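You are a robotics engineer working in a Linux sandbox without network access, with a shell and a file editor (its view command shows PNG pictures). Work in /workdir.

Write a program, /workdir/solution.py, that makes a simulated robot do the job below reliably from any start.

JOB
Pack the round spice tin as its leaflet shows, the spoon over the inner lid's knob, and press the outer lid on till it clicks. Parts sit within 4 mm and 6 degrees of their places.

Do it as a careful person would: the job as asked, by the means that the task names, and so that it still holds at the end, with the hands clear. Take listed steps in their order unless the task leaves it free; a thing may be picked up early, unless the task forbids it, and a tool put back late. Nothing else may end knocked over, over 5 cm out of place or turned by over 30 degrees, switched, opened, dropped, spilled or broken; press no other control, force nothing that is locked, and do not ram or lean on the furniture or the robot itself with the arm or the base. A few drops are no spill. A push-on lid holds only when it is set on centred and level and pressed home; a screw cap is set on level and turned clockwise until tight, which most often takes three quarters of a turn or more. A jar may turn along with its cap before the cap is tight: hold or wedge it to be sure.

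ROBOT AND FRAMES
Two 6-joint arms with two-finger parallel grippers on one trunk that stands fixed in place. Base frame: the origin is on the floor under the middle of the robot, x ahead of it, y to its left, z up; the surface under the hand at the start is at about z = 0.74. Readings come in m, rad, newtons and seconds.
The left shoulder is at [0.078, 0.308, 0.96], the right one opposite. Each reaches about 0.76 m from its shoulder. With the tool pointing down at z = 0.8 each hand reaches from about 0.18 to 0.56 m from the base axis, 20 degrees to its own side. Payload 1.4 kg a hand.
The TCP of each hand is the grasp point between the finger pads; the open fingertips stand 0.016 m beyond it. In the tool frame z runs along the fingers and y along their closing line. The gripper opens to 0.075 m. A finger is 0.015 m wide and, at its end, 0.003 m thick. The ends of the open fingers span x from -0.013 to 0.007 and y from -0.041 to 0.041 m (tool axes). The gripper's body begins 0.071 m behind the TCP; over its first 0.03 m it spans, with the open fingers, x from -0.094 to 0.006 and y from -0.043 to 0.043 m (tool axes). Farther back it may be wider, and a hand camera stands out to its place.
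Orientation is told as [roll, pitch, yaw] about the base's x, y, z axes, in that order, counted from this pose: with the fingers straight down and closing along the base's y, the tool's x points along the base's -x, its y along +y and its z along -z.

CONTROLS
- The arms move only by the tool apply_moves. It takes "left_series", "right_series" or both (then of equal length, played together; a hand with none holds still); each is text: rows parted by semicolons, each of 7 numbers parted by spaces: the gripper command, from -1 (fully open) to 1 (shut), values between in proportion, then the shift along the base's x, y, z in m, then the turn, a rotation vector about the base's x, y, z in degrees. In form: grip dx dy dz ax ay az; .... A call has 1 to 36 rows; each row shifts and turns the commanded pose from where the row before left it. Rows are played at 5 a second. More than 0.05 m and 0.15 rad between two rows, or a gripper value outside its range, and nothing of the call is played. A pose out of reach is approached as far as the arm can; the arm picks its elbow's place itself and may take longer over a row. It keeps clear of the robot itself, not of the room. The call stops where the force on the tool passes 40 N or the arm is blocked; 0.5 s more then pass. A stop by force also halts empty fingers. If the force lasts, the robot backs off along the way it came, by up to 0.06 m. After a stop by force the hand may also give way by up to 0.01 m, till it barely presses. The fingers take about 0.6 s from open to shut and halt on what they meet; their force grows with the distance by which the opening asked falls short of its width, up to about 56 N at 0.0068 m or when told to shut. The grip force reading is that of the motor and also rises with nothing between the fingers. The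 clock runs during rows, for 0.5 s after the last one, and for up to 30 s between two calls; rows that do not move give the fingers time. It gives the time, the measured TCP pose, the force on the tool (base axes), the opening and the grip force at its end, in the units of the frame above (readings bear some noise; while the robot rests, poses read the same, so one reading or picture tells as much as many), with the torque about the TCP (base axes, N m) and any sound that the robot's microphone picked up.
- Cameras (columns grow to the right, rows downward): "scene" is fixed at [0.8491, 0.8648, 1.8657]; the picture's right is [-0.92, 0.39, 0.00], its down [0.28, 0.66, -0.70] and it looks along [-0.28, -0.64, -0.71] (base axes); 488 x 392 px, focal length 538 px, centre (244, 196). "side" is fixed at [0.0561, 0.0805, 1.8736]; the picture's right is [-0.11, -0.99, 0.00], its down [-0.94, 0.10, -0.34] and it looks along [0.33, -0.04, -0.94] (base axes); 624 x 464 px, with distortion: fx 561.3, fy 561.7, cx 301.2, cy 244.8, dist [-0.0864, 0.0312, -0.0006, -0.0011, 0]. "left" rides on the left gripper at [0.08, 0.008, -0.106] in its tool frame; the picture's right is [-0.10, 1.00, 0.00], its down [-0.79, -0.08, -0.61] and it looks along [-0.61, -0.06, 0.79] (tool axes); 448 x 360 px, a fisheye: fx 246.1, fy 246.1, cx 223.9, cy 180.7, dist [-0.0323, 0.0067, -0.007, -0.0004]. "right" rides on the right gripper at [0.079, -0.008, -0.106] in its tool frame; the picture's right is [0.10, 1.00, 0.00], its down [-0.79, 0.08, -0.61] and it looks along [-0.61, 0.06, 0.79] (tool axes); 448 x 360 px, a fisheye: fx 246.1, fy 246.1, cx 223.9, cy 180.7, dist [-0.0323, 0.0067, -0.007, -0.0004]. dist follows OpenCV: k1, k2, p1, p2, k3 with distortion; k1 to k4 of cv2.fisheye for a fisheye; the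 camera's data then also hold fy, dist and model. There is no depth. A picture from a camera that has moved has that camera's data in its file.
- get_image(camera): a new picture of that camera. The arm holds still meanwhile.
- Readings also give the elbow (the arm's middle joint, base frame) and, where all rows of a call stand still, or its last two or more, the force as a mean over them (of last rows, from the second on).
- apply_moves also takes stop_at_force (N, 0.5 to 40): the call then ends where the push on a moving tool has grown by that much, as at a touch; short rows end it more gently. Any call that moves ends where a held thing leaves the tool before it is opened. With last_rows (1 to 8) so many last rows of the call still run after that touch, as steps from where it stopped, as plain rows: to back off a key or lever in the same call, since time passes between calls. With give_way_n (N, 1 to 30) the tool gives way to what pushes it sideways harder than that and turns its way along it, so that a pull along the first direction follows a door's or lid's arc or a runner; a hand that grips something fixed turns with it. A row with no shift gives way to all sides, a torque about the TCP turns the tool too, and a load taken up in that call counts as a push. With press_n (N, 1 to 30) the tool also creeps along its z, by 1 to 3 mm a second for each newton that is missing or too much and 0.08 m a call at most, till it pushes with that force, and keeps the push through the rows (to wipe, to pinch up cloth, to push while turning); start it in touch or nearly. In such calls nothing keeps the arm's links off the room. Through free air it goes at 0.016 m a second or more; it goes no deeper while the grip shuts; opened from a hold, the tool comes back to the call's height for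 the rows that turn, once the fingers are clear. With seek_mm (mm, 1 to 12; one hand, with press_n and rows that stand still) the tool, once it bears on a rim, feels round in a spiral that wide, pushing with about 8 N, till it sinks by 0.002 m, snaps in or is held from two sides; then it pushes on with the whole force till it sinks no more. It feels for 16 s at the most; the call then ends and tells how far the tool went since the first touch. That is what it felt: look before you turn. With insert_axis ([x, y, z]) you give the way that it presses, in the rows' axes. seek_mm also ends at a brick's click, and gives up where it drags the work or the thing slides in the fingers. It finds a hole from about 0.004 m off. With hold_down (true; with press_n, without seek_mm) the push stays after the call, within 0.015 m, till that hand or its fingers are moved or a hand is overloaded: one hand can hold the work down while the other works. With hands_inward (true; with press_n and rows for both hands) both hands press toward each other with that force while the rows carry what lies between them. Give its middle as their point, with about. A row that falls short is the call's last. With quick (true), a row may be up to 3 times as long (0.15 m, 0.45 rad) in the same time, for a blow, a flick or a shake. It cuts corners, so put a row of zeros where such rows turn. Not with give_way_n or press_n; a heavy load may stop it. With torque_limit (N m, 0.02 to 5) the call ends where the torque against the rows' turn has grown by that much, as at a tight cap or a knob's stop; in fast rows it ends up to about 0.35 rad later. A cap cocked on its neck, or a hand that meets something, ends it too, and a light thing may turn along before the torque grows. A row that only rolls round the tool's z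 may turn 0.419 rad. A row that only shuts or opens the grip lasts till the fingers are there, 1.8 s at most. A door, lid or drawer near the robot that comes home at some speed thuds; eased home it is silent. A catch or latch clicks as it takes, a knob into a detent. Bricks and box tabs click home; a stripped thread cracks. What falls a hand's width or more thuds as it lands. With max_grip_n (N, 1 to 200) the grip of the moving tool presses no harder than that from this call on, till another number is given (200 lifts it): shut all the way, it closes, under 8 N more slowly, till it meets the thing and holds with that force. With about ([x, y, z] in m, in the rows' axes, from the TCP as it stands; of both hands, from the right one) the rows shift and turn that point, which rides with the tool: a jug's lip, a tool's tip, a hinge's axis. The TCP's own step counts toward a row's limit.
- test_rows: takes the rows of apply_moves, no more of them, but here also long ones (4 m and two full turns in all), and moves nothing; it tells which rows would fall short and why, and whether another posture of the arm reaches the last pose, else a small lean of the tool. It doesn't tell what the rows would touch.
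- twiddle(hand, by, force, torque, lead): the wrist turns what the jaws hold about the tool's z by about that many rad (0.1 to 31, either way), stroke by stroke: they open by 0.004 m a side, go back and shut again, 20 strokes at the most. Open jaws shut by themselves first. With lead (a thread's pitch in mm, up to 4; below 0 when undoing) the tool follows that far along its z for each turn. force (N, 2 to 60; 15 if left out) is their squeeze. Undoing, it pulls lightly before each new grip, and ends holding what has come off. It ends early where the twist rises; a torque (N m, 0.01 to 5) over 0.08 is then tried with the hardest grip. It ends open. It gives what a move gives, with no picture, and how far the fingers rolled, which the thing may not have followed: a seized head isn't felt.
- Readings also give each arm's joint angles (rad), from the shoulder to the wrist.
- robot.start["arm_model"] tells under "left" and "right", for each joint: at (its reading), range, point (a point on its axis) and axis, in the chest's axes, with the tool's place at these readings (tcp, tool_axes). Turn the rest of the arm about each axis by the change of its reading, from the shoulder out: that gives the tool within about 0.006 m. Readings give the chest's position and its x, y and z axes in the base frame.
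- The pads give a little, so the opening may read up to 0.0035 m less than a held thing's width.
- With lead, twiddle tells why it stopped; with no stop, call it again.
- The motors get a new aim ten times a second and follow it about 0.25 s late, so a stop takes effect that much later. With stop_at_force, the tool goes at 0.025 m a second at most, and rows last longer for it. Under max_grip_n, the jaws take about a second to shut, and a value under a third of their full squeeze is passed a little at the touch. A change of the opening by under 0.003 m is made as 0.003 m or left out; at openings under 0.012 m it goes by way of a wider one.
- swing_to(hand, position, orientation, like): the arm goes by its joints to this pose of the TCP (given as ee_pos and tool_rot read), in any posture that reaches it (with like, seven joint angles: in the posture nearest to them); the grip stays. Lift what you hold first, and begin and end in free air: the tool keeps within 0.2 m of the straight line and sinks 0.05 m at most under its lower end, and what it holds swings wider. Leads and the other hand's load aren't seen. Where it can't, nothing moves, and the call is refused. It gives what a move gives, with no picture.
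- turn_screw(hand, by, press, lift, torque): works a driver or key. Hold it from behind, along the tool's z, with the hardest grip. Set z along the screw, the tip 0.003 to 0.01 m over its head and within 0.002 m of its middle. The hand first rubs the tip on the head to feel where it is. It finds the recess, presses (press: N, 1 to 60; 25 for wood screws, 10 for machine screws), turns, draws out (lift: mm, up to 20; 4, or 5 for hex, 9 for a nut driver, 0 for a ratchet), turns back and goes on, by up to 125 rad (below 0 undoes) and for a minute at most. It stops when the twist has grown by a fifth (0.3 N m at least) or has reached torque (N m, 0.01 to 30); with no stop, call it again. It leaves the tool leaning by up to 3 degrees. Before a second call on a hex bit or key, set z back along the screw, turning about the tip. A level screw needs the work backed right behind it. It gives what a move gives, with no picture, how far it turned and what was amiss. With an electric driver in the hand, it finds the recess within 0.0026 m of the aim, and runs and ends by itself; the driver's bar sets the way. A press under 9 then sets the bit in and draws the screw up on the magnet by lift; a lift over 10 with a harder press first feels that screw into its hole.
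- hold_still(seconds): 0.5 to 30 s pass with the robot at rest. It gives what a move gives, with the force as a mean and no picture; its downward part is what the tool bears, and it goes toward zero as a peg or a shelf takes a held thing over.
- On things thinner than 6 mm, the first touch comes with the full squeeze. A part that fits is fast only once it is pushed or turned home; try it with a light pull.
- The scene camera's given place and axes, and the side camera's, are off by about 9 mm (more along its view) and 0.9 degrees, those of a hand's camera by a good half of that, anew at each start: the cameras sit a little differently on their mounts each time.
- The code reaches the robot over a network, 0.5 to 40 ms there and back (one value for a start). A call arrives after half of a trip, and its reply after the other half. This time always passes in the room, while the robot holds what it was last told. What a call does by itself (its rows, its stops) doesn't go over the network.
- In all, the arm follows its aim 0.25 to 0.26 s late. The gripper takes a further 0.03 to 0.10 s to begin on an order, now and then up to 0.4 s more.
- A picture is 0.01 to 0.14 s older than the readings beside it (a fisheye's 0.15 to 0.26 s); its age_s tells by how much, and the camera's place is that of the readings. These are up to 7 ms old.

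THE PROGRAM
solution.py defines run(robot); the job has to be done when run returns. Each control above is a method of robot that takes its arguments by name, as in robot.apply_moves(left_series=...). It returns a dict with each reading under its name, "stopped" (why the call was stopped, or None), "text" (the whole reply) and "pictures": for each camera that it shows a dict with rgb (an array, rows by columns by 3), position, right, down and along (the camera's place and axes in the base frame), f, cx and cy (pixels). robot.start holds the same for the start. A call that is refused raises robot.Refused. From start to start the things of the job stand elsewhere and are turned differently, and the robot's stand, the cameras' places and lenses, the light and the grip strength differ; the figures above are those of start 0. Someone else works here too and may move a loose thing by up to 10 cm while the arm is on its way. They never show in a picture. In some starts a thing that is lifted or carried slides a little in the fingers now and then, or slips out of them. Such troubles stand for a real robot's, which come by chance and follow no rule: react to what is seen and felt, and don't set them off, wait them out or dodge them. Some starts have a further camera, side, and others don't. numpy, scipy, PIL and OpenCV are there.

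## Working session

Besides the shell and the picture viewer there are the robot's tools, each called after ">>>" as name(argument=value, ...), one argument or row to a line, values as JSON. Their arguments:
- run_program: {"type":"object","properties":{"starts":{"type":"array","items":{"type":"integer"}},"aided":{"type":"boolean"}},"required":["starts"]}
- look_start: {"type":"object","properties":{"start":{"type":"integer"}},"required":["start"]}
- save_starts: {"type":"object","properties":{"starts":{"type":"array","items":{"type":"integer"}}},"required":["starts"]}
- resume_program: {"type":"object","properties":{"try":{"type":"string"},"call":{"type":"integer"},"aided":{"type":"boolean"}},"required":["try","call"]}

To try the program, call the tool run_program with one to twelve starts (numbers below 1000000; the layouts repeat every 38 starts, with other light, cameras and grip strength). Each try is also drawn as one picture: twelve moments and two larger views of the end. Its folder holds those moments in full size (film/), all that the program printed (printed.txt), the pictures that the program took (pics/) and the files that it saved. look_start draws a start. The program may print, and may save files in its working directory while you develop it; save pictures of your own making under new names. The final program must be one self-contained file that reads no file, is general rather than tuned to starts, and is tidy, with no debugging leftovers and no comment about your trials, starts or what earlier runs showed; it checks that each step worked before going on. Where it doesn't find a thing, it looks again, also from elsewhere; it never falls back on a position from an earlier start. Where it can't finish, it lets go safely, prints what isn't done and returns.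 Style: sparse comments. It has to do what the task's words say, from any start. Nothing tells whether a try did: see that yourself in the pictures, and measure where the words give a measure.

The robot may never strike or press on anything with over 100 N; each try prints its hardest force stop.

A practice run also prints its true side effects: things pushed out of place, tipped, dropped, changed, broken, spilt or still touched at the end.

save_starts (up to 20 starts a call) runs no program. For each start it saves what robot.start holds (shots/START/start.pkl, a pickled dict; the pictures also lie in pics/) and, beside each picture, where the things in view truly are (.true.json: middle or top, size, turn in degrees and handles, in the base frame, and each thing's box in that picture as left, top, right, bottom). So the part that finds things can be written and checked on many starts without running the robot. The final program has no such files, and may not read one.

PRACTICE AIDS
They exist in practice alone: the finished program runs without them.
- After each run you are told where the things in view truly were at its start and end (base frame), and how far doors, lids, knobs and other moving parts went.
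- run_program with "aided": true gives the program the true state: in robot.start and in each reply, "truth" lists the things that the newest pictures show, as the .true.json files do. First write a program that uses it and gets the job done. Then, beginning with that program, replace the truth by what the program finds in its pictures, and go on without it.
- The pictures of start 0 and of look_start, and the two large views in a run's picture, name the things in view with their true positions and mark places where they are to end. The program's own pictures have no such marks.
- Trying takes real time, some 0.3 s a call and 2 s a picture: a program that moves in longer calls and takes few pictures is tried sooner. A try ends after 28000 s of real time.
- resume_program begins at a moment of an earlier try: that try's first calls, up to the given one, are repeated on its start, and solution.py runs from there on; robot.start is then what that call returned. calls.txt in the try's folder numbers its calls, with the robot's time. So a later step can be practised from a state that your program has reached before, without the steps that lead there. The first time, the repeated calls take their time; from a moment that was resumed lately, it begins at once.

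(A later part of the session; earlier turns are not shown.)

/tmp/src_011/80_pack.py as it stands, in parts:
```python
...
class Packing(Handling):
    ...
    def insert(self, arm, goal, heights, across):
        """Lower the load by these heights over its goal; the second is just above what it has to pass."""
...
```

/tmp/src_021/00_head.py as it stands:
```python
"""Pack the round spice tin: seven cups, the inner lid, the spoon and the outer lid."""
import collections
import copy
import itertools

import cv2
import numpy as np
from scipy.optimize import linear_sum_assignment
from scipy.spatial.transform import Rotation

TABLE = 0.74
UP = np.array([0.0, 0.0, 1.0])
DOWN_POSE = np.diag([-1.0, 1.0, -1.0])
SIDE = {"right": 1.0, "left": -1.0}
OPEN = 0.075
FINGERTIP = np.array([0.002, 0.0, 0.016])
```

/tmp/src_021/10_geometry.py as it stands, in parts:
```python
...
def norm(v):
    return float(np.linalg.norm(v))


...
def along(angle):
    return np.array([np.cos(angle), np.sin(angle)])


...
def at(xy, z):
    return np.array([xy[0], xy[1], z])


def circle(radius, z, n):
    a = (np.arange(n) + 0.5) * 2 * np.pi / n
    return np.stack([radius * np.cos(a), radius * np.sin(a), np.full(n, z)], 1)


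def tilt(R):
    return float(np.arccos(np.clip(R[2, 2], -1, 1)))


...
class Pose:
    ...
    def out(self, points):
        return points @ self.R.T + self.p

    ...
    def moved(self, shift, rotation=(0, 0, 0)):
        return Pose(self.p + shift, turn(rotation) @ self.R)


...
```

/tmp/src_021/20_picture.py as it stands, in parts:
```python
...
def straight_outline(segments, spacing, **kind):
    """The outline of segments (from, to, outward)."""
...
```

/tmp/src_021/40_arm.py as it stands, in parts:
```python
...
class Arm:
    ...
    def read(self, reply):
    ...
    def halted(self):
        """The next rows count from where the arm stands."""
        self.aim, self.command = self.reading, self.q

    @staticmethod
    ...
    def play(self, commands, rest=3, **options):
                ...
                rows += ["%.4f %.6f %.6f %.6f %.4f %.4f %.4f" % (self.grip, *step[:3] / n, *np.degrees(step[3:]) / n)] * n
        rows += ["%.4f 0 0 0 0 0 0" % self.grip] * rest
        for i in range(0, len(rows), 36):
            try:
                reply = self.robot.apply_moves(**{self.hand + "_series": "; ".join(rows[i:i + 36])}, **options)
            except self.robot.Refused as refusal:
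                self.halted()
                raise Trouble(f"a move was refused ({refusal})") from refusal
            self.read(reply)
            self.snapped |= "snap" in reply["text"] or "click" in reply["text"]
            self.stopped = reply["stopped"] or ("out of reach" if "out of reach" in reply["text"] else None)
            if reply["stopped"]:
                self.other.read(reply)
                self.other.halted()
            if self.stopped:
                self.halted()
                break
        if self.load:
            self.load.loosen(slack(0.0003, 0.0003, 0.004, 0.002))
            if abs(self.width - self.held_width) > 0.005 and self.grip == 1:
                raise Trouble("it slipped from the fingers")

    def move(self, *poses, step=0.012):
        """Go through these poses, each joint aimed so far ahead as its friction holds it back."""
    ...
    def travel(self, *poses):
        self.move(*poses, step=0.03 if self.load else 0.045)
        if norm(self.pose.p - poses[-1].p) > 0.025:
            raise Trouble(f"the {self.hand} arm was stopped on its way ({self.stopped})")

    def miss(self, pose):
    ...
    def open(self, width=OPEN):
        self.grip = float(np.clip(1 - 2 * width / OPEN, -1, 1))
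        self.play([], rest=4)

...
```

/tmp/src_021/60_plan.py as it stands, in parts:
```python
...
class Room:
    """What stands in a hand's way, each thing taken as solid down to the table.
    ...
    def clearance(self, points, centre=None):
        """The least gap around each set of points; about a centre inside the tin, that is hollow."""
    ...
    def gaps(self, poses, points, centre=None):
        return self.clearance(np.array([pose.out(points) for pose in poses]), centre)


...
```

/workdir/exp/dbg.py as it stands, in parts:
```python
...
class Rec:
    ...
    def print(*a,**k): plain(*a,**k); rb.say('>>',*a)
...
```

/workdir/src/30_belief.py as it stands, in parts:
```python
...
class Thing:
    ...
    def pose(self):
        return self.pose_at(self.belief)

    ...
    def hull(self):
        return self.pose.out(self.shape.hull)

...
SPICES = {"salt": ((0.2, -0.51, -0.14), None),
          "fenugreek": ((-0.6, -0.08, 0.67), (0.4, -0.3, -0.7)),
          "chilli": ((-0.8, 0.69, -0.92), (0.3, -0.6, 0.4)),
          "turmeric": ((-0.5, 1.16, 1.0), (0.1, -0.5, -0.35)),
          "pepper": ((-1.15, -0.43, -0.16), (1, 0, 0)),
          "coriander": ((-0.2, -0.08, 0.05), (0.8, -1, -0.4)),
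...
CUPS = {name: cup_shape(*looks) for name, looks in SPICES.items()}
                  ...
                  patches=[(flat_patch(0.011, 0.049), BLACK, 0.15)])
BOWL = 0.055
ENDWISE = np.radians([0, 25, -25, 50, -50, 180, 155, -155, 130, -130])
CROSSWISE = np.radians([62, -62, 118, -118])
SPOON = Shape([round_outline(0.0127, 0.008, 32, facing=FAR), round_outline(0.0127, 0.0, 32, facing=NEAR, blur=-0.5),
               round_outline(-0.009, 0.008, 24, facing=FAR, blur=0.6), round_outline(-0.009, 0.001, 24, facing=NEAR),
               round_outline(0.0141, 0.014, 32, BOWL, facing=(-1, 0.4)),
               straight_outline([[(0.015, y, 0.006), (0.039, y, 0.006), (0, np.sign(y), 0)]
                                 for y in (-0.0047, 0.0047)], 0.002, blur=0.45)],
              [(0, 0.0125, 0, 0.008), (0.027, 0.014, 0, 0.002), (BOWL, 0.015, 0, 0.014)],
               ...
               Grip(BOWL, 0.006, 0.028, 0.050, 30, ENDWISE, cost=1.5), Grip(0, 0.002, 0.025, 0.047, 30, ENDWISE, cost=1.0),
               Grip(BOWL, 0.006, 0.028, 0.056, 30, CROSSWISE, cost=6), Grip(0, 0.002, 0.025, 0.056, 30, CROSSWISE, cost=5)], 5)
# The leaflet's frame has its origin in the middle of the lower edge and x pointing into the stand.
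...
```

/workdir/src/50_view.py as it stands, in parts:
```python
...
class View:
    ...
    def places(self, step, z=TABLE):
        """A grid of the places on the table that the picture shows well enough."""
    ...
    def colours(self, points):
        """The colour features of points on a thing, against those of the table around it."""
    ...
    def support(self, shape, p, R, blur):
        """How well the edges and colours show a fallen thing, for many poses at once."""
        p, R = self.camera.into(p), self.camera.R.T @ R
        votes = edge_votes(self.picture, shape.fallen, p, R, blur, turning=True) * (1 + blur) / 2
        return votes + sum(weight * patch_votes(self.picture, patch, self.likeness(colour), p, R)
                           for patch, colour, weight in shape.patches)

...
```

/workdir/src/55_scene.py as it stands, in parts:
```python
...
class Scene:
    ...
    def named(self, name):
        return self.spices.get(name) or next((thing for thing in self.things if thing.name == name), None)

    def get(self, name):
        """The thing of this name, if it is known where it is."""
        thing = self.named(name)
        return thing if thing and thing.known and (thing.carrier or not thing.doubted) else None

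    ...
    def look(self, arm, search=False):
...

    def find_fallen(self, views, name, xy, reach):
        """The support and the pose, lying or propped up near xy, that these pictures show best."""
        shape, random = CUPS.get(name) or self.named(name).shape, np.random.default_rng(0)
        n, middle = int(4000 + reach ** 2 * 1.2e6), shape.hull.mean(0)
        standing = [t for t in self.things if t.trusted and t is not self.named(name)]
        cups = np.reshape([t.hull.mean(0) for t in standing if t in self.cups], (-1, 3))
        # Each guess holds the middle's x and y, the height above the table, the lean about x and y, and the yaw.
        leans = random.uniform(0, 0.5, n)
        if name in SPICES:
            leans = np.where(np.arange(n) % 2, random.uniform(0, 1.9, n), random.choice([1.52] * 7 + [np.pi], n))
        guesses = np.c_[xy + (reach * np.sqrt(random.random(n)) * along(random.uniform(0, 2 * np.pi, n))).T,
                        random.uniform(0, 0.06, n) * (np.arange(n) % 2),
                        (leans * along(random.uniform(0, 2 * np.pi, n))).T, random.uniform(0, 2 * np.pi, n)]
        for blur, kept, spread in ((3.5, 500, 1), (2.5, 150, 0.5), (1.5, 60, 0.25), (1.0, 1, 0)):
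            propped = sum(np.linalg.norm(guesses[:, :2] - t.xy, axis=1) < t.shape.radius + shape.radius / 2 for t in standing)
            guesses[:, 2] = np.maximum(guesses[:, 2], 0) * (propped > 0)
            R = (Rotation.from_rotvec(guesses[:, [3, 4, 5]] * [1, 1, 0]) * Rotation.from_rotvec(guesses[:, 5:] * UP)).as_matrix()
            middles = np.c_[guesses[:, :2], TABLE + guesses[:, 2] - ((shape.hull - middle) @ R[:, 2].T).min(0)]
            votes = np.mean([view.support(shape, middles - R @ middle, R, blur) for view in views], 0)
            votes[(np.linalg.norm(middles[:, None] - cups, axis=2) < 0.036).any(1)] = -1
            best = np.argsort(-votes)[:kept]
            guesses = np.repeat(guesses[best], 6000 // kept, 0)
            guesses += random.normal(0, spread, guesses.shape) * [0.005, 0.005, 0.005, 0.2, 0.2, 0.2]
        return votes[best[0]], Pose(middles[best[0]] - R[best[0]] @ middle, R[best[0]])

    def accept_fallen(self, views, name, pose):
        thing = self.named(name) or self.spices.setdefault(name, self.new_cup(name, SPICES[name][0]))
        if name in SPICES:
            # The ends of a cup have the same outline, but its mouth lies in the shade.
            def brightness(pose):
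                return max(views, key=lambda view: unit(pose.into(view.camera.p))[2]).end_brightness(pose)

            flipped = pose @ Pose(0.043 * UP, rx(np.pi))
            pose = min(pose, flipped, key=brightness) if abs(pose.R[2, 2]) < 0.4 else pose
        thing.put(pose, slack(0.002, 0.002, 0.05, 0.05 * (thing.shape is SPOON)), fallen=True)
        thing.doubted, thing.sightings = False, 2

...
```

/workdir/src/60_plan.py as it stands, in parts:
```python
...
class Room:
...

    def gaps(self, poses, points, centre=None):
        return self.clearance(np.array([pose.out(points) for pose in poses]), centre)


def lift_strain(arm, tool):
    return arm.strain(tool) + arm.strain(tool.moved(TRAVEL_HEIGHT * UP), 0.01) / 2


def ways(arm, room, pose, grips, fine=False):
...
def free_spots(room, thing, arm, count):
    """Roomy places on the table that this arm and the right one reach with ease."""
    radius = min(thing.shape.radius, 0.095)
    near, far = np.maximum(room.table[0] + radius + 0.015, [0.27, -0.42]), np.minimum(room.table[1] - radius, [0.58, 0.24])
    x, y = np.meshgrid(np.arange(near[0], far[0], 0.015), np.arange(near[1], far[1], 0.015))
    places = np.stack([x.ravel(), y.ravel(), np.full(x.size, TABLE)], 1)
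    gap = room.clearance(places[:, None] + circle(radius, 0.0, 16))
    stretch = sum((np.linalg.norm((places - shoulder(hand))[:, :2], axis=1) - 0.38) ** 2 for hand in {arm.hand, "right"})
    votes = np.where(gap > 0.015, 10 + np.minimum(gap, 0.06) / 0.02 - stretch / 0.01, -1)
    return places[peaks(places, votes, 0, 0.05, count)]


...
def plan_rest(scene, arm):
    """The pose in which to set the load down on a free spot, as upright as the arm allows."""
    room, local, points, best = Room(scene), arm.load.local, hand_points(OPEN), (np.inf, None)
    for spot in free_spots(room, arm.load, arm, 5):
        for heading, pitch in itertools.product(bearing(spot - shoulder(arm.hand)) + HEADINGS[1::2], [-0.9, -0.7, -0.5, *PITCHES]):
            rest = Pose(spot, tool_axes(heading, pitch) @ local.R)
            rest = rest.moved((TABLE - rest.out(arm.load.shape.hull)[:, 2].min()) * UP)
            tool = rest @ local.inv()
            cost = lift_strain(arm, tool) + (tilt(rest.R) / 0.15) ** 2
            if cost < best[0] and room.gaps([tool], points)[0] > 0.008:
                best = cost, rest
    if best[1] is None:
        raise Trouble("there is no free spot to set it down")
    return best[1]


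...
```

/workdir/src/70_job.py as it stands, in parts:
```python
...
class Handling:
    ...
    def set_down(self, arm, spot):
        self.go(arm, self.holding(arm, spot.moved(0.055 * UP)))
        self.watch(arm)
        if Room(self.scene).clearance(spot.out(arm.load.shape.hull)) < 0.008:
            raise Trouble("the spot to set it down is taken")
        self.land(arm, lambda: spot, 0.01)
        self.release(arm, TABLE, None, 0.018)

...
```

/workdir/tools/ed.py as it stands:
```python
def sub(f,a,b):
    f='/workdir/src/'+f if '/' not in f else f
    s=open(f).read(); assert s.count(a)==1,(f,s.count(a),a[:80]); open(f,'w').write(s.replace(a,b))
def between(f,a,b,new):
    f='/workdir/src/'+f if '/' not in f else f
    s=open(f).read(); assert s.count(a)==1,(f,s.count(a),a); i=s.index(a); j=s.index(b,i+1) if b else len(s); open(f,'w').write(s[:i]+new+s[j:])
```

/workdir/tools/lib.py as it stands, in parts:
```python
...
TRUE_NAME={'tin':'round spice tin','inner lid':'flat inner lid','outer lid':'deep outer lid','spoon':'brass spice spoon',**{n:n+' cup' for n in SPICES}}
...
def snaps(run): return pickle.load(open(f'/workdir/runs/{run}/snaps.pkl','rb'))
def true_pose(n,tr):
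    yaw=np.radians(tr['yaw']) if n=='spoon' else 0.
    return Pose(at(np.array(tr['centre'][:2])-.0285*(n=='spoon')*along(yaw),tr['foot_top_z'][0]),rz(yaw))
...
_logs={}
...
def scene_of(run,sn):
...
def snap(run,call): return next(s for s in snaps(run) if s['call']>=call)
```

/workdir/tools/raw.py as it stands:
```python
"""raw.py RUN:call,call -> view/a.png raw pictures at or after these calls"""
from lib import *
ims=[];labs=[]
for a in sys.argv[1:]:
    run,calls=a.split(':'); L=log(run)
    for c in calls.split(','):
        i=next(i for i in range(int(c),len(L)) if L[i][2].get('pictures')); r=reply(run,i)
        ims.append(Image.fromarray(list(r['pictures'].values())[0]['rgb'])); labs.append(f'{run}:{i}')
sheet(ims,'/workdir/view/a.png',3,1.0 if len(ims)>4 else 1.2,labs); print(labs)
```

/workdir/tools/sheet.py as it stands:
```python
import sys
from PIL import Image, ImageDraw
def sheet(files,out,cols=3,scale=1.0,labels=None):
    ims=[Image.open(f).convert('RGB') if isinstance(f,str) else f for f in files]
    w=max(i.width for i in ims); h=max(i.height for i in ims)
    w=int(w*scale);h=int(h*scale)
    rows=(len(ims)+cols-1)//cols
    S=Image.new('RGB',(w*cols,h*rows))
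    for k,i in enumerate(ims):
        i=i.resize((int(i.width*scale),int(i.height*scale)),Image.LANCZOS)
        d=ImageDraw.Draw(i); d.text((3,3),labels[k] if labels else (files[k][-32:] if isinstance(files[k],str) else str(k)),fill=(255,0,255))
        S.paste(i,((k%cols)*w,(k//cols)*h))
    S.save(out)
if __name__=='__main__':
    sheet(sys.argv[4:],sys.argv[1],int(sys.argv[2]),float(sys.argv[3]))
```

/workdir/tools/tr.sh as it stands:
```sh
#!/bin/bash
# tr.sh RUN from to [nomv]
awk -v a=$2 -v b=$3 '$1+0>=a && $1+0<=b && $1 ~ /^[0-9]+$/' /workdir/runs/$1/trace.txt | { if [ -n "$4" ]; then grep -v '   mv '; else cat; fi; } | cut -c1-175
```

```bash
cd /workdir/tools; export OMP_NUM_THREADS=1 OPENBLAS_NUM_THREADS=1; ./tr.sh 023_start45 428 446 nomv;  ./tr.sh 023_start40 404 440 nomv; ./tr.sh 023_start40 499 516 nomv; cat fallen_cases.py | head -40; python3 raw.py 023_start40:501,504,506,508
```

```text
431 r look_from<inspect<sear  F[  2.1   0.9  -0.5] w75.0 1.3s ?turme:0.00 ?peppe:0.31 ?chill:0.00 ?salt:0.23
433 r look_from<inspect<sear  F[  0.1   0.4   0.1] w75.0 1.3s ?turme:0.04 ?peppe:0.05 ?chill:0.00 ?salt:0.19
435 r look_from<inspect<sear  F[  0.7   0.6  -0.2] w75.0 1.2s ?turme:0.00 ?peppe:0.12 ?chill:0.00 ?salt:0.35
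437 r look_from<inspect<sear  F[  1.6   0.8   0.1] w75.0 1.4s ?turme:0.03 ?peppe:0.06 ?chill:0.00 ?salt:0.23
437 >>   fallen inner lid 438 n4 0.59 tilt 1 dir -28 err[ -0.1  -0.6   1.4] true tilt 0
439 r look_from<inspect<sear  F[ -2.8  -0.7  -0.8] w75.0 1.3s ?spoon:0.38 ?turme:0.00 ?peppe:0.18 ?chill:0.08 ?salt:0.35
441 r look_from<inspect<sear  F[  1.7   1.5  -0.1] w75.0 1.2s ?turme:0.00 ?chill:0.00 ?salt:0.17
443 r look_from<inspect<sear  F[  0.6   1.1   0.5] w75.0 0.8s ?tin:0.42 ?turme:0.00 ?peppe:0.31 ?chill:0.00 ?salt:0.23
443 >>   fallen inner lid 444 n3 0.20 tilt 24 dir -101 err[ -0.6   5.8 -20.1] true tilt 0
446 l look_from<inspect<swee  F[ -0.3   0.8   0.7] w71.6 0.4s 
407 r look_from<inspect<sear  F[  1.5   0.3  -0.8] w75.0 1.1s ?turme:0.00 ?peppe:0.00 ?salt:0.17 ?coria:0.41
409 r look_from<inspect<sear  F[  1.7   0.5   0.0] w75.0 0.7s ?tin:0.38 ?turme:0.00 ?chill:0.31 ?peppe:0.07 ?salt:0.06 ?coria:0.43
411 r look_from<inspect<sear  F[  1.3   0.7  -0.7] w75.0 0.3s 
413 r look_from<inspect<sear  F[  0.5   0.4  -0.5] w75.0 1.3s ?turme:0.00 ?chill:0.27 ?peppe:0.07 ?salt:0.21 ?coria:0.42
413 >>   fallen inner lid 414 n4 0.68 tilt 0 dir 162 err[  0.1  -0.4  -0.7] true tilt 0
415 r look_from<inspect<sear  F[  1.6   1.3   0.7] w75.0 0.9s ?tin:0.44 ?turme:0.00 ?peppe:0.19 ?salt:0.06 ?coria:0.43
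417 r look_from<inspect<sear  F[ -1.3  -0.7   0.3] w75.0 0.8s 
419 r look_from<inspect<sear  F[  1.0   1.7   0.3] w75.0 3.3s ?fenug:0.00 ?turme:0.24 ?chill:0.00 ?peppe:0.20 ?cumin:0.00 ?salt:0.00 ?coria:0.12
419 >>   fallen inner lid 420 n3 0.63 tilt 1 dir 87 err[ 48.3 -41.4   1.7] true tilt 0
422 r check<take<set_aside   inner est[ -2.3  -3.9  56.7] m0.99/0.62 err[ 46.7 -45.9   0.7] t0 F[  1.2   1.0  -0.7] w42.9 0.4s 
424 r check<take<set_aside   inner est[ -3.4  -2.9  57.7] m1.00/0.55 err[ 45.6 -44.9   1.7] t0 F[ -0.7   0.2   0.6] w42.9 0.3s 
431 r take<set_aside         inner est[ -4.4  -1.7  79.1] m1.00/0.00 tilt0.5 err[ 46.6 -44.7   1.1] t0 F[  0.2  -0.3  -2.4] w14.7 0.2s 
433 r set_down<set_aside     inner est[-106.1 -322.7  56.5] m0.95/0.30 tilt2.3 err[ 47.9 -46.7   4.5] t2 F[ -0.1  -0.7   0.0] w14.7 0.9s 
435 r land<set_down          inner est[-107.9 -320.5   5.9] m1.00/0.12 tilt2.1 err[ 48.1 -46.5   3.9] t2 F[  0.2   0.0  -0.3] w14.7 0.1s 
439 r release<set_down<set_a inner est[-106.4 -319.5   0.6] m0.99/0.38 err[ 48.6 -47.5   0.6] t0 F[  0.1   0.5  -0.8] w32.7 0.4s ?fenug:0.36
502 r look_from<inspect<sear  F[  1.8   0.2  -0.4] w74.4 0.4s 
504 r look_from<inspect<sear  F[  1.3   1.2  -0.7] w74.4 0.4s 
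506 r look_from<inspect<sear  F[  1.4   0.5  -0.1] w74.4 0.4s 
508 r look_from<inspect<sear  F[  1.4   1.0  -0.2] w74.4 0.3s 
508 >>   fallen spoon 509 n4 0.37 tilt 63 dir 32 err[ 99.0  51.4  -5.5] true tilt 0
510 r look_from<inspect<sear  F[  1.2   1.2  -0.3] w74.4 0.5s 
512 r look_from<inspect<sear  F[ -2.0  -1.0   0.8] w74.4 0.3s 
514 r look_from<inspect<sear  F[  1.3   0.8  -1.3] w74.4 0.3s 
514 >>   fallen spoon 515 n3 0.30 tilt 56 dir 50 err[ 69.1  71.0   6.3] true tilt 0
from lib import *
import re
def cases(pattern):
    out=[]
    for d in sorted(glob.glob('/workdir/runs/'+pattern)):
        run=os.path.basename(d); SN=snaps(run)
        for l in open(d+'/printed.txt'):
            m=re.match(r'DROP (.+?) (\d+) \[',l)
            if m:
                name,call=m[1],int(m[2]); sn=[s for s in SN if call<=s['call']<=call+7 and 'inspect' in s['tag']]
                if sn: out.append((run,name,sn))
    return out
if __name__=='__main__':
    for run,name,sn in cases(sys.argv[1]): t=sn[-1]['truth'][TRUE_NAME[name]]; print(run,name,[s['call'] for s in sn],t['centre'],t['tilt'],t['yaw'])
['023_start40:502', '023_start40:504', '023_start40:506', '023_start40:508']
```

View /workdir/view/a.png

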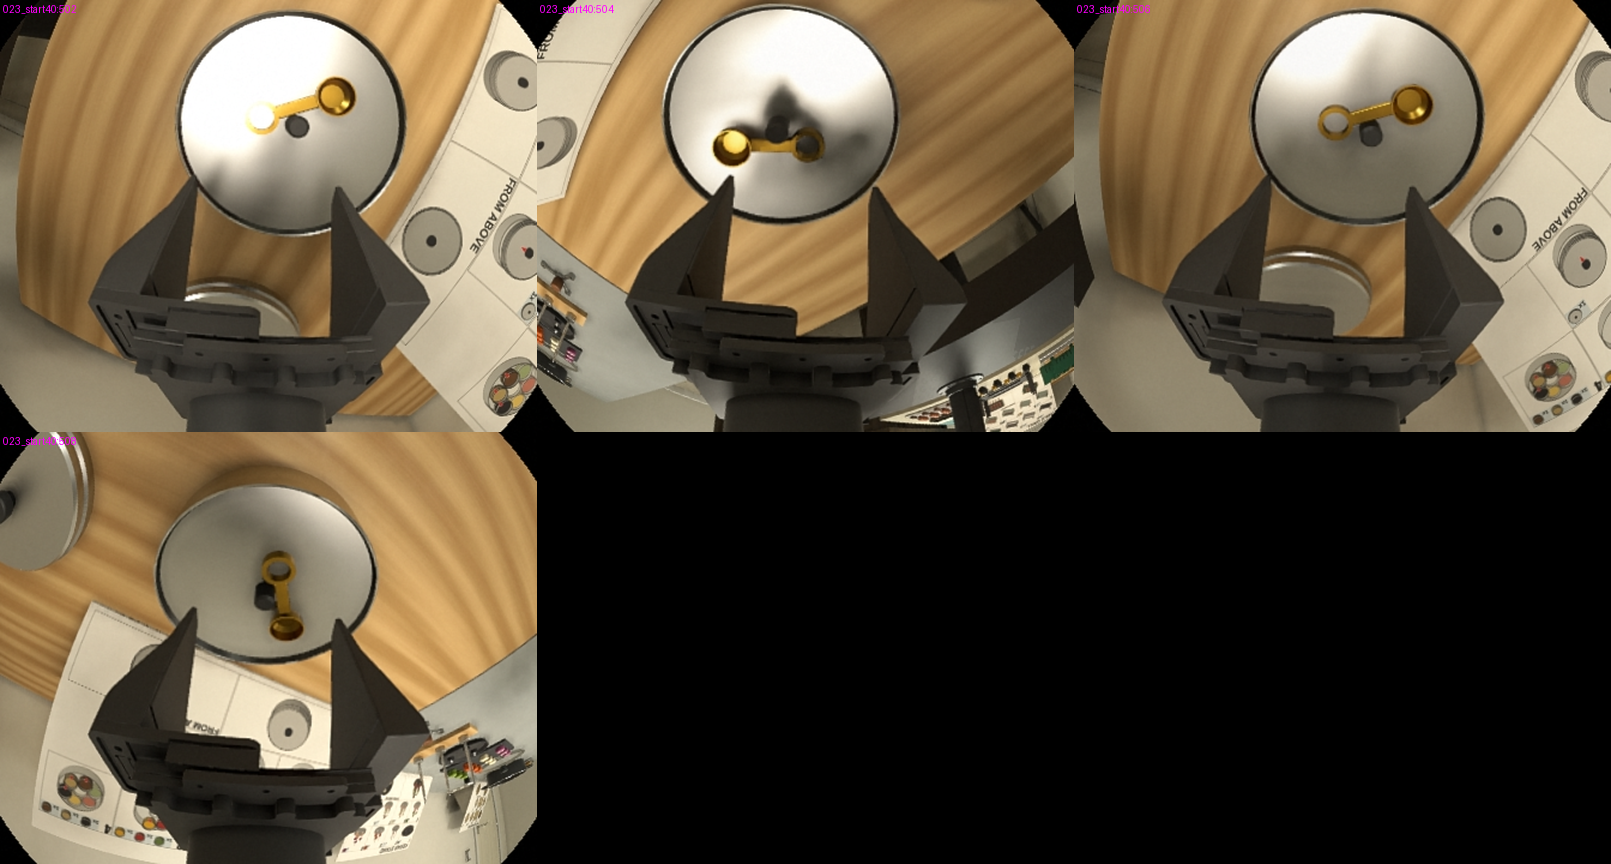

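```bash
cd /workdir/tools; export OMP_NUM_THREADS=1 OPENBLAS_NUM_THREADS=1; cat > t_brass.py <<'E'
from lib import *
import lib
def views_of(run,sns):
    V=[]
    for sn in sns:
        S,a=scene_of(run,sn); V.append(S.look(a))
    return S,V
if __name__=='__main__':
    run='023_start40'; sns=[snap(run,c) for c in (502,504,506,508)]; S,V=views_of(run,sns); T=sns[-1]['truth']
    tp=true_pose('spoon',T[TRUE_NAME['spoon']]); tp=tp.moved(S.tin.pose.p-true_pose('tin',T[TRUE_NAME['tin']]).p)
    for blur in (3.5,2.5,1.5,1): print(blur,[round(float(v.support(SPOON,tp.p[None],tp.R[None],blur)[0]),2) for v in V])
    H=np.linspace([0.015,0,0.007],[0.038,0,0.007],8); B=circle(.005,.012,8)+[BOWL,0,0]
    for v in V: print('handle',np.median(v.colours(tp.out(H)),0),'bowl',np.median(v.colours(tp.out(B)),0))
    for d in sorted(glob.glob('/workdir/runs/021_*')):
        run=os.path.basename(d); sn=[s for s in snaps(run) if s['target']=='spoon' and s['tag'].startswith(('check','release'))]
        for s in (sn[0],sn[-1]):
            S,(v,)=views_of(run,[s]); p=S.spoon.pose
            print(run,s['tag'][:7],'handle',np.median(v.colours(p.out(H)),0),'bowl',np.median(v.colours(p.out(B)),0),'%.2f'%v.support(SPOON,p.p[None],p.R[None],1.0)[0])
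        lib._logs.clear()
E
python3 t_brass.py
```

```text
3.5 [0.59, 0.61, 0.71, 0.62]
2.5 [0.58, 0.6, 0.7, 0.63]
1.5 [0.53, 0.55, 0.63, 0.6]
1 [0.48, 0.5, 0.56, 0.53]
handle [-0.05  1.07  0.67] bowl [-0.3   1.15  0.7 ]
handle [-0.43  1.23  0.74] bowl [0.02 0.84 0.56]
handle [-0.57  1.26  0.76] bowl [-0.54  1.26  0.75]
handle [-0.7   1.36  0.85] bowl [-1.37  1.46  0.87]
021_start13 check<t handle [-0.94  0.93  0.78] bowl [-1.44  1.25  1.  ] 0.58
021_start13 release handle [-0.76  1.14  0.65] bowl [-1.23  1.22  0.68] 0.50
021_start37 check<t handle [-0.44  0.78  0.64] bowl [-1.02  0.91  0.74] 0.54
021_start37 release handle [-0.67  1.31  0.8 ] bowl [-1.18  1.4   0.82] 0.51
021_start46 check<t handle [-1.    0.93  0.76] bowl [0.07 0.57 0.57] 0.52
021_start46 release handle [-0.64  1.26  0.74] bowl [-1.2   1.33  0.76] 0.50
021_start47 check<t handle [-0.79  0.87  0.73] bowl [-0.95  0.88  0.69] 0.49
021_start47 release handle [-0.57  1.17  0.68] bowl [-1.18  1.23  0.7 ] 0.50
021_start53 check<t handle [-0.78  0.86  0.69] bowl [-1.1   0.9   0.66] 0.48
021_start53 release handle [-0.65  1.2   0.71] bowl [-1.16  1.23  0.69] 0.48
021_start59 check<t handle [-0.5   0.92  0.77] bowl [-1.04  0.94  0.77] 0.53
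021_start59 release handle [-0.66  1.33  0.8 ] bowl [-1.31  1.47  0.85] 0.49
021_start60 check<t handle [-0.61  0.86  0.74] bowl [-1.26  1.2   0.91] 0.54
021_start60 release handle [-0.58  1.21  0.72] bowl [-1.19  1.27  0.74] 0.51
021_start61 check<t handle [-0.53  0.75  0.63] bowl [-0.99  0.98  0.82] 0.56
021_start61 release handle [-0.63  1.29  0.78] bowl [-1.15  1.39  0.81] 0.48
021_start63 check<t handle [-0.99  0.94  0.78] bowl [-1.37  1.05  0.85] 0.54
021_start63 release handle [-0.63  1.27  0.76] bowl [-1.2   1.35  0.77] 0.46
021_start64 check<t handle [-0.32  0.73  0.63] bowl [-0.76  0.78  0.67] 0.47
021_start64 release handle [-0.66  1.33  0.81] bowl [-1.1   1.37  0.81] 0.50
021_start69 check<t handle [-0.85  0.87  0.76] bowl [-1.14  0.99  0.82] 0.51
021_start69 release handle [-0.59  1.24  0.73] bowl [-1.06  1.26  0.7 ] 0.50
021_start70 check<t handle [-0.86  0.88  0.77] bowl [-0.78  1.01  0.83] 0.57
021_start70 release handle [-0.89  1.24  0.73] bowl [-1.02  1.37  0.81] 0.56
```

```bash
cd /workdir; cp -r src /tmp/src_023; cat > /tmp/e1.py <<'E'
import sys; sys.path.insert(0,'/workdir/tools')
from ed import *
# arms: anchor after a stop
sub('40_arm.py','''        """The next rows count from where the arm stands."""
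        self.aim, self.command = self.reading, self.q
''','''        """The next rows count from about where the arm stands."""
        self.aim, self.command, self.anchored = self.reading, self.q, False

    def anchor(self):
        """A swing on the spot, in free air, makes the rows count from a known pose again."""
        orientation = Rotation.from_matrix(self.aim.R @ DOWN_POSE).as_euler("xyz")
        with contextlib.suppress(self.robot.Refused):
            reply = self.robot.swing_to(hand=self.hand, position=self.aim.p.tolist(), orientation=orientation.tolist(),
                                        like=np.insert(self.q, 2, 0.0).tolist())
            self.anchored = True
            self.heed(reply)

    def heed(self, reply):
        self.read(reply)
        self.snapped |= "snap" in reply["text"] or "click" in reply["text"]
        self.stopped = reply["stopped"] or ("out of reach" if "out of reach" in reply["text"] else None)
        if reply["stopped"]:
            self.other.read(reply)
            self.other.halted()
        if self.stopped:
            self.halted()
''')
between('40_arm.py','''            self.read(reply)
            self.snapped |=''','''        if self.load:
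            self.load.loosen''','''            self.heed(reply)
            if self.stopped:
                break
''')
sub('40_arm.py','''        self.move(*poses, step=0.03 if self.load else 0.045)
''','''        self.move(*poses, step=0.03 if self.load else 0.045)
        if not self.anchored and not self.stopped and self.pose.p[2] > TABLE + 0.14:
            self.anchor()
''')
sub('00_head.py','import copy\n','import contextlib\nimport copy\n')
# free spots
sub('60_plan.py','''    def gaps(self, poses, points, centre=None):
        return self.clearance(np.array([pose.out(points) for pose in poses]), centre)
''','''    def gaps(self, poses, points, centre=None):
        return self.clearance(np.array([pose.out(points) for pose in poses]), centre)

    def spare(self, shape, pose):
        """The gap around a thing that is set down on the table in this pose."""
        return min(self.clearance(at(pose.out(np.array([x, 0, z])), TABLE)[None]) - radius
                   for x, radius, *ends in shape.solids for z in ends)
''')
sub('60_plan.py','gap = room.clearance(places[:, None] + circle(radius, 0.0, 16))','gap = room.clearance(places[:, None]) - radius')
sub('70_job.py','Room(self.scene).clearance(spot.out(arm.load.shape.hull)) < 0.008','Room(self.scene).spare(arm.load.shape, spot) < 0.004')
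sub('60_plan.py','if cost < best[0] and room.gaps([tool], points)[0] > 0.008:','if cost < best[0] and min(room.gaps([tool], points)[0], room.spare(arm.load.shape, rest)) > 0.008:')
# fallen things
sub('55_scene.py','''        standing = [t for t in self.things if t.trusted and t is not self.named(name)]
        cups = np.reshape([t.hull.mean(0) for t in standing if t in self.cups], (-1, 3))
''','''        standing = [t for t in self.things if t.known and t is not self.named(name)]
        cups = np.reshape([t.hull.mean(0) for t in standing if t in self.cups and t.trusted], (-1, 3))
''')
sub('30_belief.py','''CROSSWISE, cost=5)], 5)''','''CROSSWISE, cost=5)], 5,
              patches=[(straight_outline([[(0.012, 0, 0.007), (0.064, 0, 0.007), UP]], 0.004, facing=(0.3, 1)), BRASS, 0.25)])''')
sub('30_belief.py','BOWL = 0.055\n','BOWL, BRASS = 0.055, (-0.75, 1.1, 0.76)\n')
E
python3 /tmp/e1.py; cd tools; cat > t_refall.py <<'E'
from t_brass import *
import re
for d in sorted(glob.glob('/workdir/runs/'+sys.argv[1])):
    run=os.path.basename(d)
    if not os.path.exists(d+'/snaps.pkl'): continue
    SN=snaps(run); done=0
    for l in open(d+'/printed.txt'):
        m=re.match(r'\s+fallen (.+?) (\d+) n(\d) (.*)',l)
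        if not m or m[1] not in sys.argv[2].split(',') or done>=int(sys.argv[3]): continue
        done+=1; name,call,n=m[1],int(m[2]),int(m[3]); sns=[s for s in SN if s['call']<call][-n:]; S,V=views_of(run,sns); T=sns[-1]['truth']; tr=T[TRUE_NAME[name]]
        c=np.array(tr['centre'])+S.tin.pose.p-true_pose('tin',T[TRUE_NAME['tin']]).p; t0=time.time()
        e,p=S.find_fallen(V,name,c[:2]+([.03,.02] if n==4 else [.008,.005]),.17 if n==4 else .03); sh=CUPS.get(name) or S.named(name).shape
        mid=p.out(np.array([.0285*(name=='spoon'),0,sh.height/2]))
        print(run,name,call,'n%d %.2f tilt %.0f'%(n,e,np.degrees(tilt(p.R))),'err',(mid-c)*1000,'true tilt',tr['tilt'],'%.0fs | was'%(time.time()-t0),m[4][:50],flush=True)
    lib._logs.clear()
E
export OMP_NUM_THREADS=1 OPENBLAS_NUM_THREADS=1; python3 t_refall.py '023_start4[05]' 'spoon,inner lid' 8 & python3 t_refall.py '0[12][!3]_*' 'spoon' 4; wait; python3 t_refall.py '023_start[!4]*' spoon 4;  python3 t_refall.py '023_start4[34]' spoon 4
```

```text
017_start1 spoon 550 n4 0.55 tilt 4 err [ 0.15 -1.99  2.34] true tilt 0 10s | was 0.44 tilt 17 dir -51 err[ -0.5  -0.5   0.6] true t
023_start40 inner lid 414 n4 0.66 tilt 1 err [-0.9  -0.45  0.71] true tilt 0 10s | was 0.68 tilt 0 dir 162 err[  0.1  -0.4  -0.7] true ti
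017_start1 spoon 556 n3 0.49 tilt 4 err [0.57 0.02 0.84] true tilt 0 4s | was 0.43 tilt 5 dir 137 err[  0.9  -0.9   1.3] true ti
023_start40 inner lid 420 n3 0.18 tilt 24 err [ 35.54 -30.91  16.09] true tilt 0 3s | was 0.63 tilt 1 dir 87 err[ 48.3 -41.4   1.7] true til
017_start24 spoon 531 n4 0.40 tilt 7 err [0.93 2.27 3.63] true tilt 6 10s | was 0.36 tilt 45 dir -168 err[-99.5 -56.1  -0.3] true 
017_start24 spoon 537 n3 0.51 tilt 8 err [-0.44  0.36  3.51] true tilt 6 3s | was 0.22 tilt 51 dir 175 err[-97.8  -3.1   7.8] true t
023_start40 spoon 509 n4 0.45 tilt 6 err [-0.95  1.02  5.78] true tilt 0 10s | was 0.37 tilt 63 dir 32 err[ 99.0  51.4  -5.5] true ti
023_start40 spoon 515 n3 0.42 tilt 8 err [ 0.88 -0.23  6.03] true tilt 0 3s | was 0.30 tilt 56 dir 50 err[ 69.1  71.0   6.3] true ti
017_start24 spoon 603 n4 0.36 tilt 15 err [-0.05  0.43  4.92] true tilt 6 10s | was 0.34 tilt 5 dir 152 err[ -0.8   1.5   7.5] true ti
023_start40 spoon 566 n4 0.44 tilt 30 err [-0.27  0.68  5.55] true tilt 0 10s | was 0.36 tilt 60 dir 3 err[165.3  52.6 -37.6] true til
017_start24 spoon 609 n3 0.38 tilt 18 err [-1.31  1.12  4.05] true tilt 6 3s | was 0.32 tilt 14 dir -151 err[  0.2   1.4   2.5] true 
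023_start40 spoon 572 n3 0.26 tilt 5 err [ 2.86 -1.97  6.46] true tilt 0 3s | was 0.20 tilt 47 dir 1 err[163.8  69.1 -39.3] true til
017_start33 spoon 512 n4 0.54 tilt 16 err [-1.11 -1.19  0.46] true tilt 7 10s | was 0.53 tilt 2 dir 113 err[ -1.0  -1.0   6.3] true ti
023_start40 spoon 624 n4 0.46 tilt 6 err [0.07 0.46 5.86] true tilt 0 10s | was 0.34 tilt 60 dir 2 err[165.1  76.9 -37.5] true til
017_start33 spoon 518 n3 0.52 tilt 8 err [ 0.38 -1.85 -0.03] true tilt 7 3s | was 0.48 tilt 4 dir -124 err[ -1.2  -0.6   5.0] true t
023_start40 spoon 630 n3 0.37 tilt 16 err [ 2.68 -0.12  5.37] true tilt 0 3s | was 0.20 tilt 46 dir 1 err[162.9 102.2 -39.4] true til
017_start9 spoon 978 n4 0.49 tilt 22 err [-0.15 -0.68  3.41] true tilt 21 10s | was 0.48 tilt 20 dir 50 err[ -0.4   0.2  24.9] true ti
017_start9 spoon 985 n3 0.51 tilt 23 err [-1.65 -1.14  2.07] true tilt 21 3s | was 0.44 tilt 19 dir 40 err[ -0.9  -1.5  25.0] true ti
023_start45 inner lid 438 n4 0.62 tilt 1 err [-0.16 -0.13 -0.29] true tilt 0 10s | was 0.59 tilt 1 dir -28 err[ -0.1  -0.6   1.4] true ti
023_start45 inner lid 444 n3 0.64 tilt 1 err [ 0.08 -0.19  1.18] true tilt 0 3s | was 0.20 tilt 24 dir -101 err[ -0.6   5.8 -20.1] true 
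023_start45 inner lid 494 n4 0.64 tilt 0 err [ 71.61 -13.04  -0.86] true tilt 0 10s | was 0.32 tilt 3 dir 7 err[148.4 -20.0  -0.2] true tilt
023_start45 inner lid 500 n3 0.22 tilt 38 err [-37.9    7.15  23.55] true tilt 0 3s | was 0.34 tilt 6 dir -15 err[148.7 -21.3   3.0] true ti
023_start45 inner lid 571 n4 0.52 tilt 1 err [-1.43 -0.39 -1.84] true tilt 0 10s | was 0.53 tilt 1 dir 93 err[ -1.0   0.9  -1.5] true til
023_start45 inner lid 577 n3 0.65 tilt 1 err [-0.71 -0.56  0.72] true tilt 0 3s | was 0.23 tilt 27 dir 165 err[  4.4  -1.6 -17.0] true t
023_start45 inner lid 633 n4 0.61 tilt 1 err [ 0.42 -0.16  0.6 ] true tilt 0 10s | was 0.62 tilt 2 dir -67 err[ -0.0   0.1   1.3] true ti
023_start45 inner lid 640 n3 0.65 tilt 0 err [-0.05  0.08  0.55] true tilt 0 3s | was 0.20 tilt 21 dir 49 err[ -4.8  -4.2 -24.7] true ti
023_start38 spoon 508 n4 0.48 tilt 5 err [-2.39 -0.94  1.3 ] true tilt 0 10s | was 0.37 tilt 10 dir 22 err[ -2.3   0.4   2.2] true ti
023_start38 spoon 514 n3 0.44 tilt 3 err [-0.33 -0.46  0.58] true tilt 0 3s | was 0.38 tilt 5 dir -94 err[ -1.1  -0.6  -0.9] true ti
023_start52 spoon 545 n4 0.50 tilt 6 err [-0.14  1.54  0.02] true tilt 0 10s | was 0.36 tilt 16 dir -124 err[  1.0  -0.3   2.1] true 
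023_start52 spoon 551 n3 0.52 tilt 1 err [0.25 1.06 1.99] true tilt 0 3s | was 0.41 tilt 2 dir 39 err[ -0.1   0.4   2.2] true til
023_start43 spoon 496 n4 0.39 tilt 10 err [ 0.6  -0.53  6.83] true tilt 0 10s | was 0.32 tilt 32 dir 167 err[ 46.9  28.7  17.0] true t
023_start43 spoon 503 n3 0.41 tilt 8 err [ 0.79 -0.1   5.79] true tilt 0 4s | was 0.36 tilt 6 dir -170 err[  1.1   0.6   4.3] true t
023_start44 spoon 468 n4 0.40 tilt 53 err [151.68  75.84 -52.3 ] true tilt 21 10s | was 0.46 tilt 25 dir 60 err[ -0.8  -1.0  27.8] true ti
023_start44 spoon 474 n3 0.50 tilt 25 err [-0.49 -0.52 -0.1 ] true tilt 21 3s | was 0.42 tilt 21 dir 2 err[ -1.7   0.5  26.5] true til
```

```bash
cd /workdir; cat > /tmp/e2.py <<'E'
import sys; sys.path.insert(0,'/workdir/tools')
from ed import *
between('55_scene.py','    def find_fallen(self','    def accept_fallen','''    def find_fallen(self, views, name, xy, reach):
        """The support and the pose, lying or propped up near xy, that these pictures show best."""
        shape, random = CUPS.get(name) or self.named(name).shape, np.random.default_rng(0)
        n, middle = int(4000 + reach ** 2 * 1.2e6), shape.hull.mean(0)
        standing = [t for t in self.things if t.known and t is not self.named(name)]
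        cups = np.reshape([t.hull.mean(0) for t in standing if t in self.cups and t.trusted], (-1, 3))
        # Half of the guesses are poses at rest: a cup on its side or mouth, anything else flat on the tin.
        at_rest = np.arange(n) % 2 == 0
        if name in SPICES:
            leans = np.where(at_rest, random.choice([1.52] * 7 + [np.pi], n), random.uniform(0, 1.9, n))
        else:
            leans = np.where(at_rest, 0.0, random.uniform(0, 0.5, n))
        heights = np.where(at_rest, 0.05 * (name not in SPICES), random.uniform(0, 0.06, n))
        ways_out, ways_down, yaws = random.uniform(0, 2 * np.pi, (3, n))
        # Each guess holds the middle's x and y, the height above the table, the lean about x and y, and the yaw.
        guesses = np.c_[xy + (reach * np.sqrt(random.random(n)) * along(ways_out)).T, heights,
                        (leans * along(ways_down)).T, yaws]
        for blur, kept, spread in ((3.5, 500, 1), (3.5, 300, 0.7), (2.5, 150, 0.5), (2.5, 80, 0.4), (1.5, 40, 0.25),
                                   (1.0, 20, 0.12), (1.0, 1, 0)):
            propped = sum(np.linalg.norm(guesses[:, :2] - t.xy, axis=1) < t.shape.radius + shape.radius / 2
                          for t in standing)
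            guesses[:, 2] = np.maximum(guesses[:, 2], 0) * (propped > 0)
            R = Rotation.from_rotvec(guesses[:, 3:] * [1, 1, 0]) * Rotation.from_rotvec(guesses[:, 3:] * UP)
            R = R.as_matrix()
            middles = np.c_[guesses[:, :2], TABLE + guesses[:, 2] - ((shape.hull - middle) @ R[:, 2].T).min(0)]
            votes = np.mean([view.support(shape, middles - R @ middle, R, blur) for view in views], 0)
            votes[(np.linalg.norm(middles[:, None] - cups, axis=2) < 0.036).any(1)] = -1
            best = np.argsort(-votes)[:kept]
            children = np.repeat(guesses[best], 4000 // kept, 0)
            children += random.normal(0, spread, children.shape) * [0.005, 0.005, 0.005, 0.2, 0.2, 0.2]
            guesses = np.vstack([guesses[best], children])
        return votes[best[0]], Pose(middles[best[0]] - R[best[0]] @ middle, R[best[0]])

''')
E
python3 /tmp/e2.py; cd tools; export OMP_NUM_THREADS=1 OPENBLAS_NUM_THREADS=1; (python3 t_refall.py '023_start4[034]' 'spoon' 4; python3 t_refall.py '023_start[35]*' 'spoon,inner lid,outer lid' 4 ) > /tmp/a.txt & python3 t_refall.py '017*' 'spoon,inner lid,outer lid' 4 > /tmp/b.txt; wait; cut -c1-135 /tmp/a.txt /tmp/b.txt
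```

```text
023_start40 spoon 509 n4 0.51 tilt 5 err [-0.6  -0.46  5.36] true tilt 0 11s | was 0.37 tilt 63 dir 32 err[ 99.0  51.4  -5.5] true ti
023_start40 spoon 515 n3 0.45 tilt 20 err [ 1.05 -0.23  5.25] true tilt 0 4s | was 0.30 tilt 56 dir 50 err[ 69.1  71.0   6.3] true ti
023_start40 spoon 566 n4 0.51 tilt 12 err [-0.86 -0.01  4.8 ] true tilt 0 11s | was 0.36 tilt 60 dir 3 err[165.3  52.6 -37.6] true til
023_start40 spoon 572 n3 0.28 tilt 4 err [ 2.57 -1.34  6.25] true tilt 0 4s | was 0.20 tilt 47 dir 1 err[163.8  69.1 -39.3] true til
023_start43 spoon 496 n4 0.43 tilt 5 err [ 0.12 -0.17  6.09] true tilt 0 11s | was 0.32 tilt 32 dir 167 err[ 46.9  28.7  17.0] true t
023_start43 spoon 503 n3 0.46 tilt 14 err [ 0.73 -0.76  5.43] true tilt 0 4s | was 0.36 tilt 6 dir -170 err[  1.1   0.6   4.3] true t
023_start44 spoon 468 n4 0.53 tilt 19 err [-0.8   0.71  0.72] true tilt 21 11s | was 0.46 tilt 25 dir 60 err[ -0.8  -1.0  27.8] true ti
023_start44 spoon 474 n3 0.56 tilt 21 err [-0.48 -0.15  0.72] true tilt 21 4s | was 0.42 tilt 21 dir 2 err[ -1.7   0.5  26.5] true til
023_start38 inner lid 421 n4 0.52 tilt 1 err [-1.49 -0.46  9.51] true tilt 0 10s | was 0.51 tilt 2 dir 117 err[ -1.1  -0.0   9.9] true 
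023_start38 inner lid 427 n3 0.48 tilt 3 err [-3.73  3.54  9.33] true tilt 0 4s | was 0.48 tilt 3 dir 139 err[ -3.1   3.9   9.4] true t
023_start38 spoon 508 n4 0.53 tilt 3 err [-1.47 -0.54  1.28] true tilt 0 11s | was 0.37 tilt 10 dir 22 err[ -2.3   0.4   2.2] true ti
023_start38 spoon 514 n3 0.48 tilt 2 err [-0.76 -0.16  0.85] true tilt 0 4s | was 0.38 tilt 5 dir -94 err[ -1.1  -0.6  -0.9] true ti
023_start52 outer lid 495 n4 0.57 tilt 24 err [ 65.3  -27.94   0.59] true tilt 24 19s | was 0.56 tilt 24 dir 139 err[ 72.6 -33.9  53.7]
023_start52 outer lid 501 n3 0.23 tilt 16 err [ 55.62 -26.56  -6.62] true tilt 24 8s | was 0.58 tilt 25 dir 139 err[ 73.4 -34.8  55.0] 
023_start52 spoon 545 n4 0.54 tilt 2 err [0.17 0.8  1.12] true tilt 0 11s | was 0.36 tilt 16 dir -124 err[  1.0  -0.3   2.1] true 
023_start52 spoon 551 n3 0.55 tilt 3 err [0.29 1.06 1.84] true tilt 0 4s | was 0.41 tilt 2 dir 39 err[ -0.1   0.4   2.2] true til
017_start1 inner lid 423 n4 0.68 tilt 7 err [-0.8  -0.37  1.27] true tilt 7 11s | was 0.66 tilt 6 dir -13 err[ -3.0   0.3  14.7] true t
017_start1 inner lid 429 n3 0.66 tilt 7 err [-0.83 -0.76  0.89] true tilt 7 4s | was 0.66 tilt 6 dir -17 err[ -2.2   0.1  15.3] true ti
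017_start1 spoon 550 n4 0.59 tilt 3 err [-0.   -1.17  1.43] true tilt 0 11s | was 0.44 tilt 17 dir -51 err[ -0.5  -0.5   0.6] true t
017_start1 spoon 556 n3 0.51 tilt 3 err [-0.27 -1.17  1.92] true tilt 0 4s | was 0.43 tilt 5 dir 137 err[  0.9  -0.9   1.3] true ti
017_start24 inner lid 430 n4 0.68 tilt 1 err [0.1  0.25 0.74] true tilt 0 10s | was 0.67 tilt 0 dir -50 err[  0.3   0.5   1.1] true ti
017_start24 inner lid 436 n3 0.67 tilt 0 err [-0.08 -0.02  1.66] true tilt 0 4s | was 0.67 tilt 1 dir -158 err[ -0.5  -0.3   1.3] true 
017_start24 spoon 531 n4 0.46 tilt 8 err [0.08 0.19 3.31] true tilt 6 11s | was 0.36 tilt 45 dir -168 err[-99.5 -56.1  -0.3] true 
017_start24 spoon 537 n3 0.53 tilt 5 err [-0.31 -0.67  3.27] true tilt 6 4s | was 0.22 tilt 51 dir 175 err[-97.8  -3.1   7.8] true t
017_start29 inner lid 376 n4 0.62 tilt 0 err [-0.38 -1.03 -0.88] true tilt 0 10s | was 0.62 tilt 1 dir 177 err[ -0.2  -0.8   0.7] true 
017_start29 inner lid 387 n4 0.58 tilt 1 err [-0.29 -1.31 -0.09] true tilt 0 10s | was 0.53 tilt 1 dir -20 err[  0.2   0.4   0.7] true 
017_start29 inner lid 400 n4 0.59 tilt 1 err [-0.25 -0.63 -0.01] true tilt 0 11s | was 0.60 tilt 1 dir 8 err[ -0.5  -0.7   0.4] true ti
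017_start29 inner lid 409 n4 0.63 tilt 1 err [-0.13 -0.88 -0.56] true tilt 0 10s | was 0.62 tilt 1 dir 177 err[ -0.2  -0.8   0.7] true 
017_start33 inner lid 400 n4 0.71 tilt 1 err [-0.34 -0.41  0.19] true tilt 0 11s | was 0.69 tilt 1 dir -109 err[ -0.3  -0.3   0.8] true
017_start33 inner lid 406 n3 0.66 tilt 0 err [-0.17  0.02  0.35] true tilt 0 4s | was 0.64 tilt 2 dir -28 err[  0.1   0.2  -0.2] true t
017_start33 spoon 512 n4 0.60 tilt 7 err [-0.62 -0.96  1.39] true tilt 7 11s | was 0.53 tilt 2 dir 113 err[ -1.0  -1.0   6.3] true ti
017_start33 spoon 518 n3 0.56 tilt 7 err [-0.53 -0.9   0.24] true tilt 7 4s | was 0.48 tilt 4 dir -124 err[ -1.2  -0.6   5.0] true t
017_start9 inner lid 880 n4 0.67 tilt 5 err [-0.9   0.05  1.61] true tilt 5 10s | was 0.58 tilt 3 dir 34 err[ -0.6  -1.1  10.2] true ti
017_start9 inner lid 886 n3 0.63 tilt 5 err [-1.24 -0.1   1.35] true tilt 5 4s | was 0.59 tilt 5 dir 62 err[ -2.9  -0.5  10.4] true til
017_start9 spoon 978 n4 0.56 tilt 20 err [-0.38 -0.36  1.42] true tilt 21 11s | was 0.48 tilt 20 dir 50 err[ -0.4   0.2  24.9] true ti
017_start9 spoon 985 n3 0.55 tilt 20 err [-0.08 -0.13  0.63] true tilt 21 4s | was 0.44 tilt 19 dir 40 err[ -0.9  -1.5  25.0] true ti
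```

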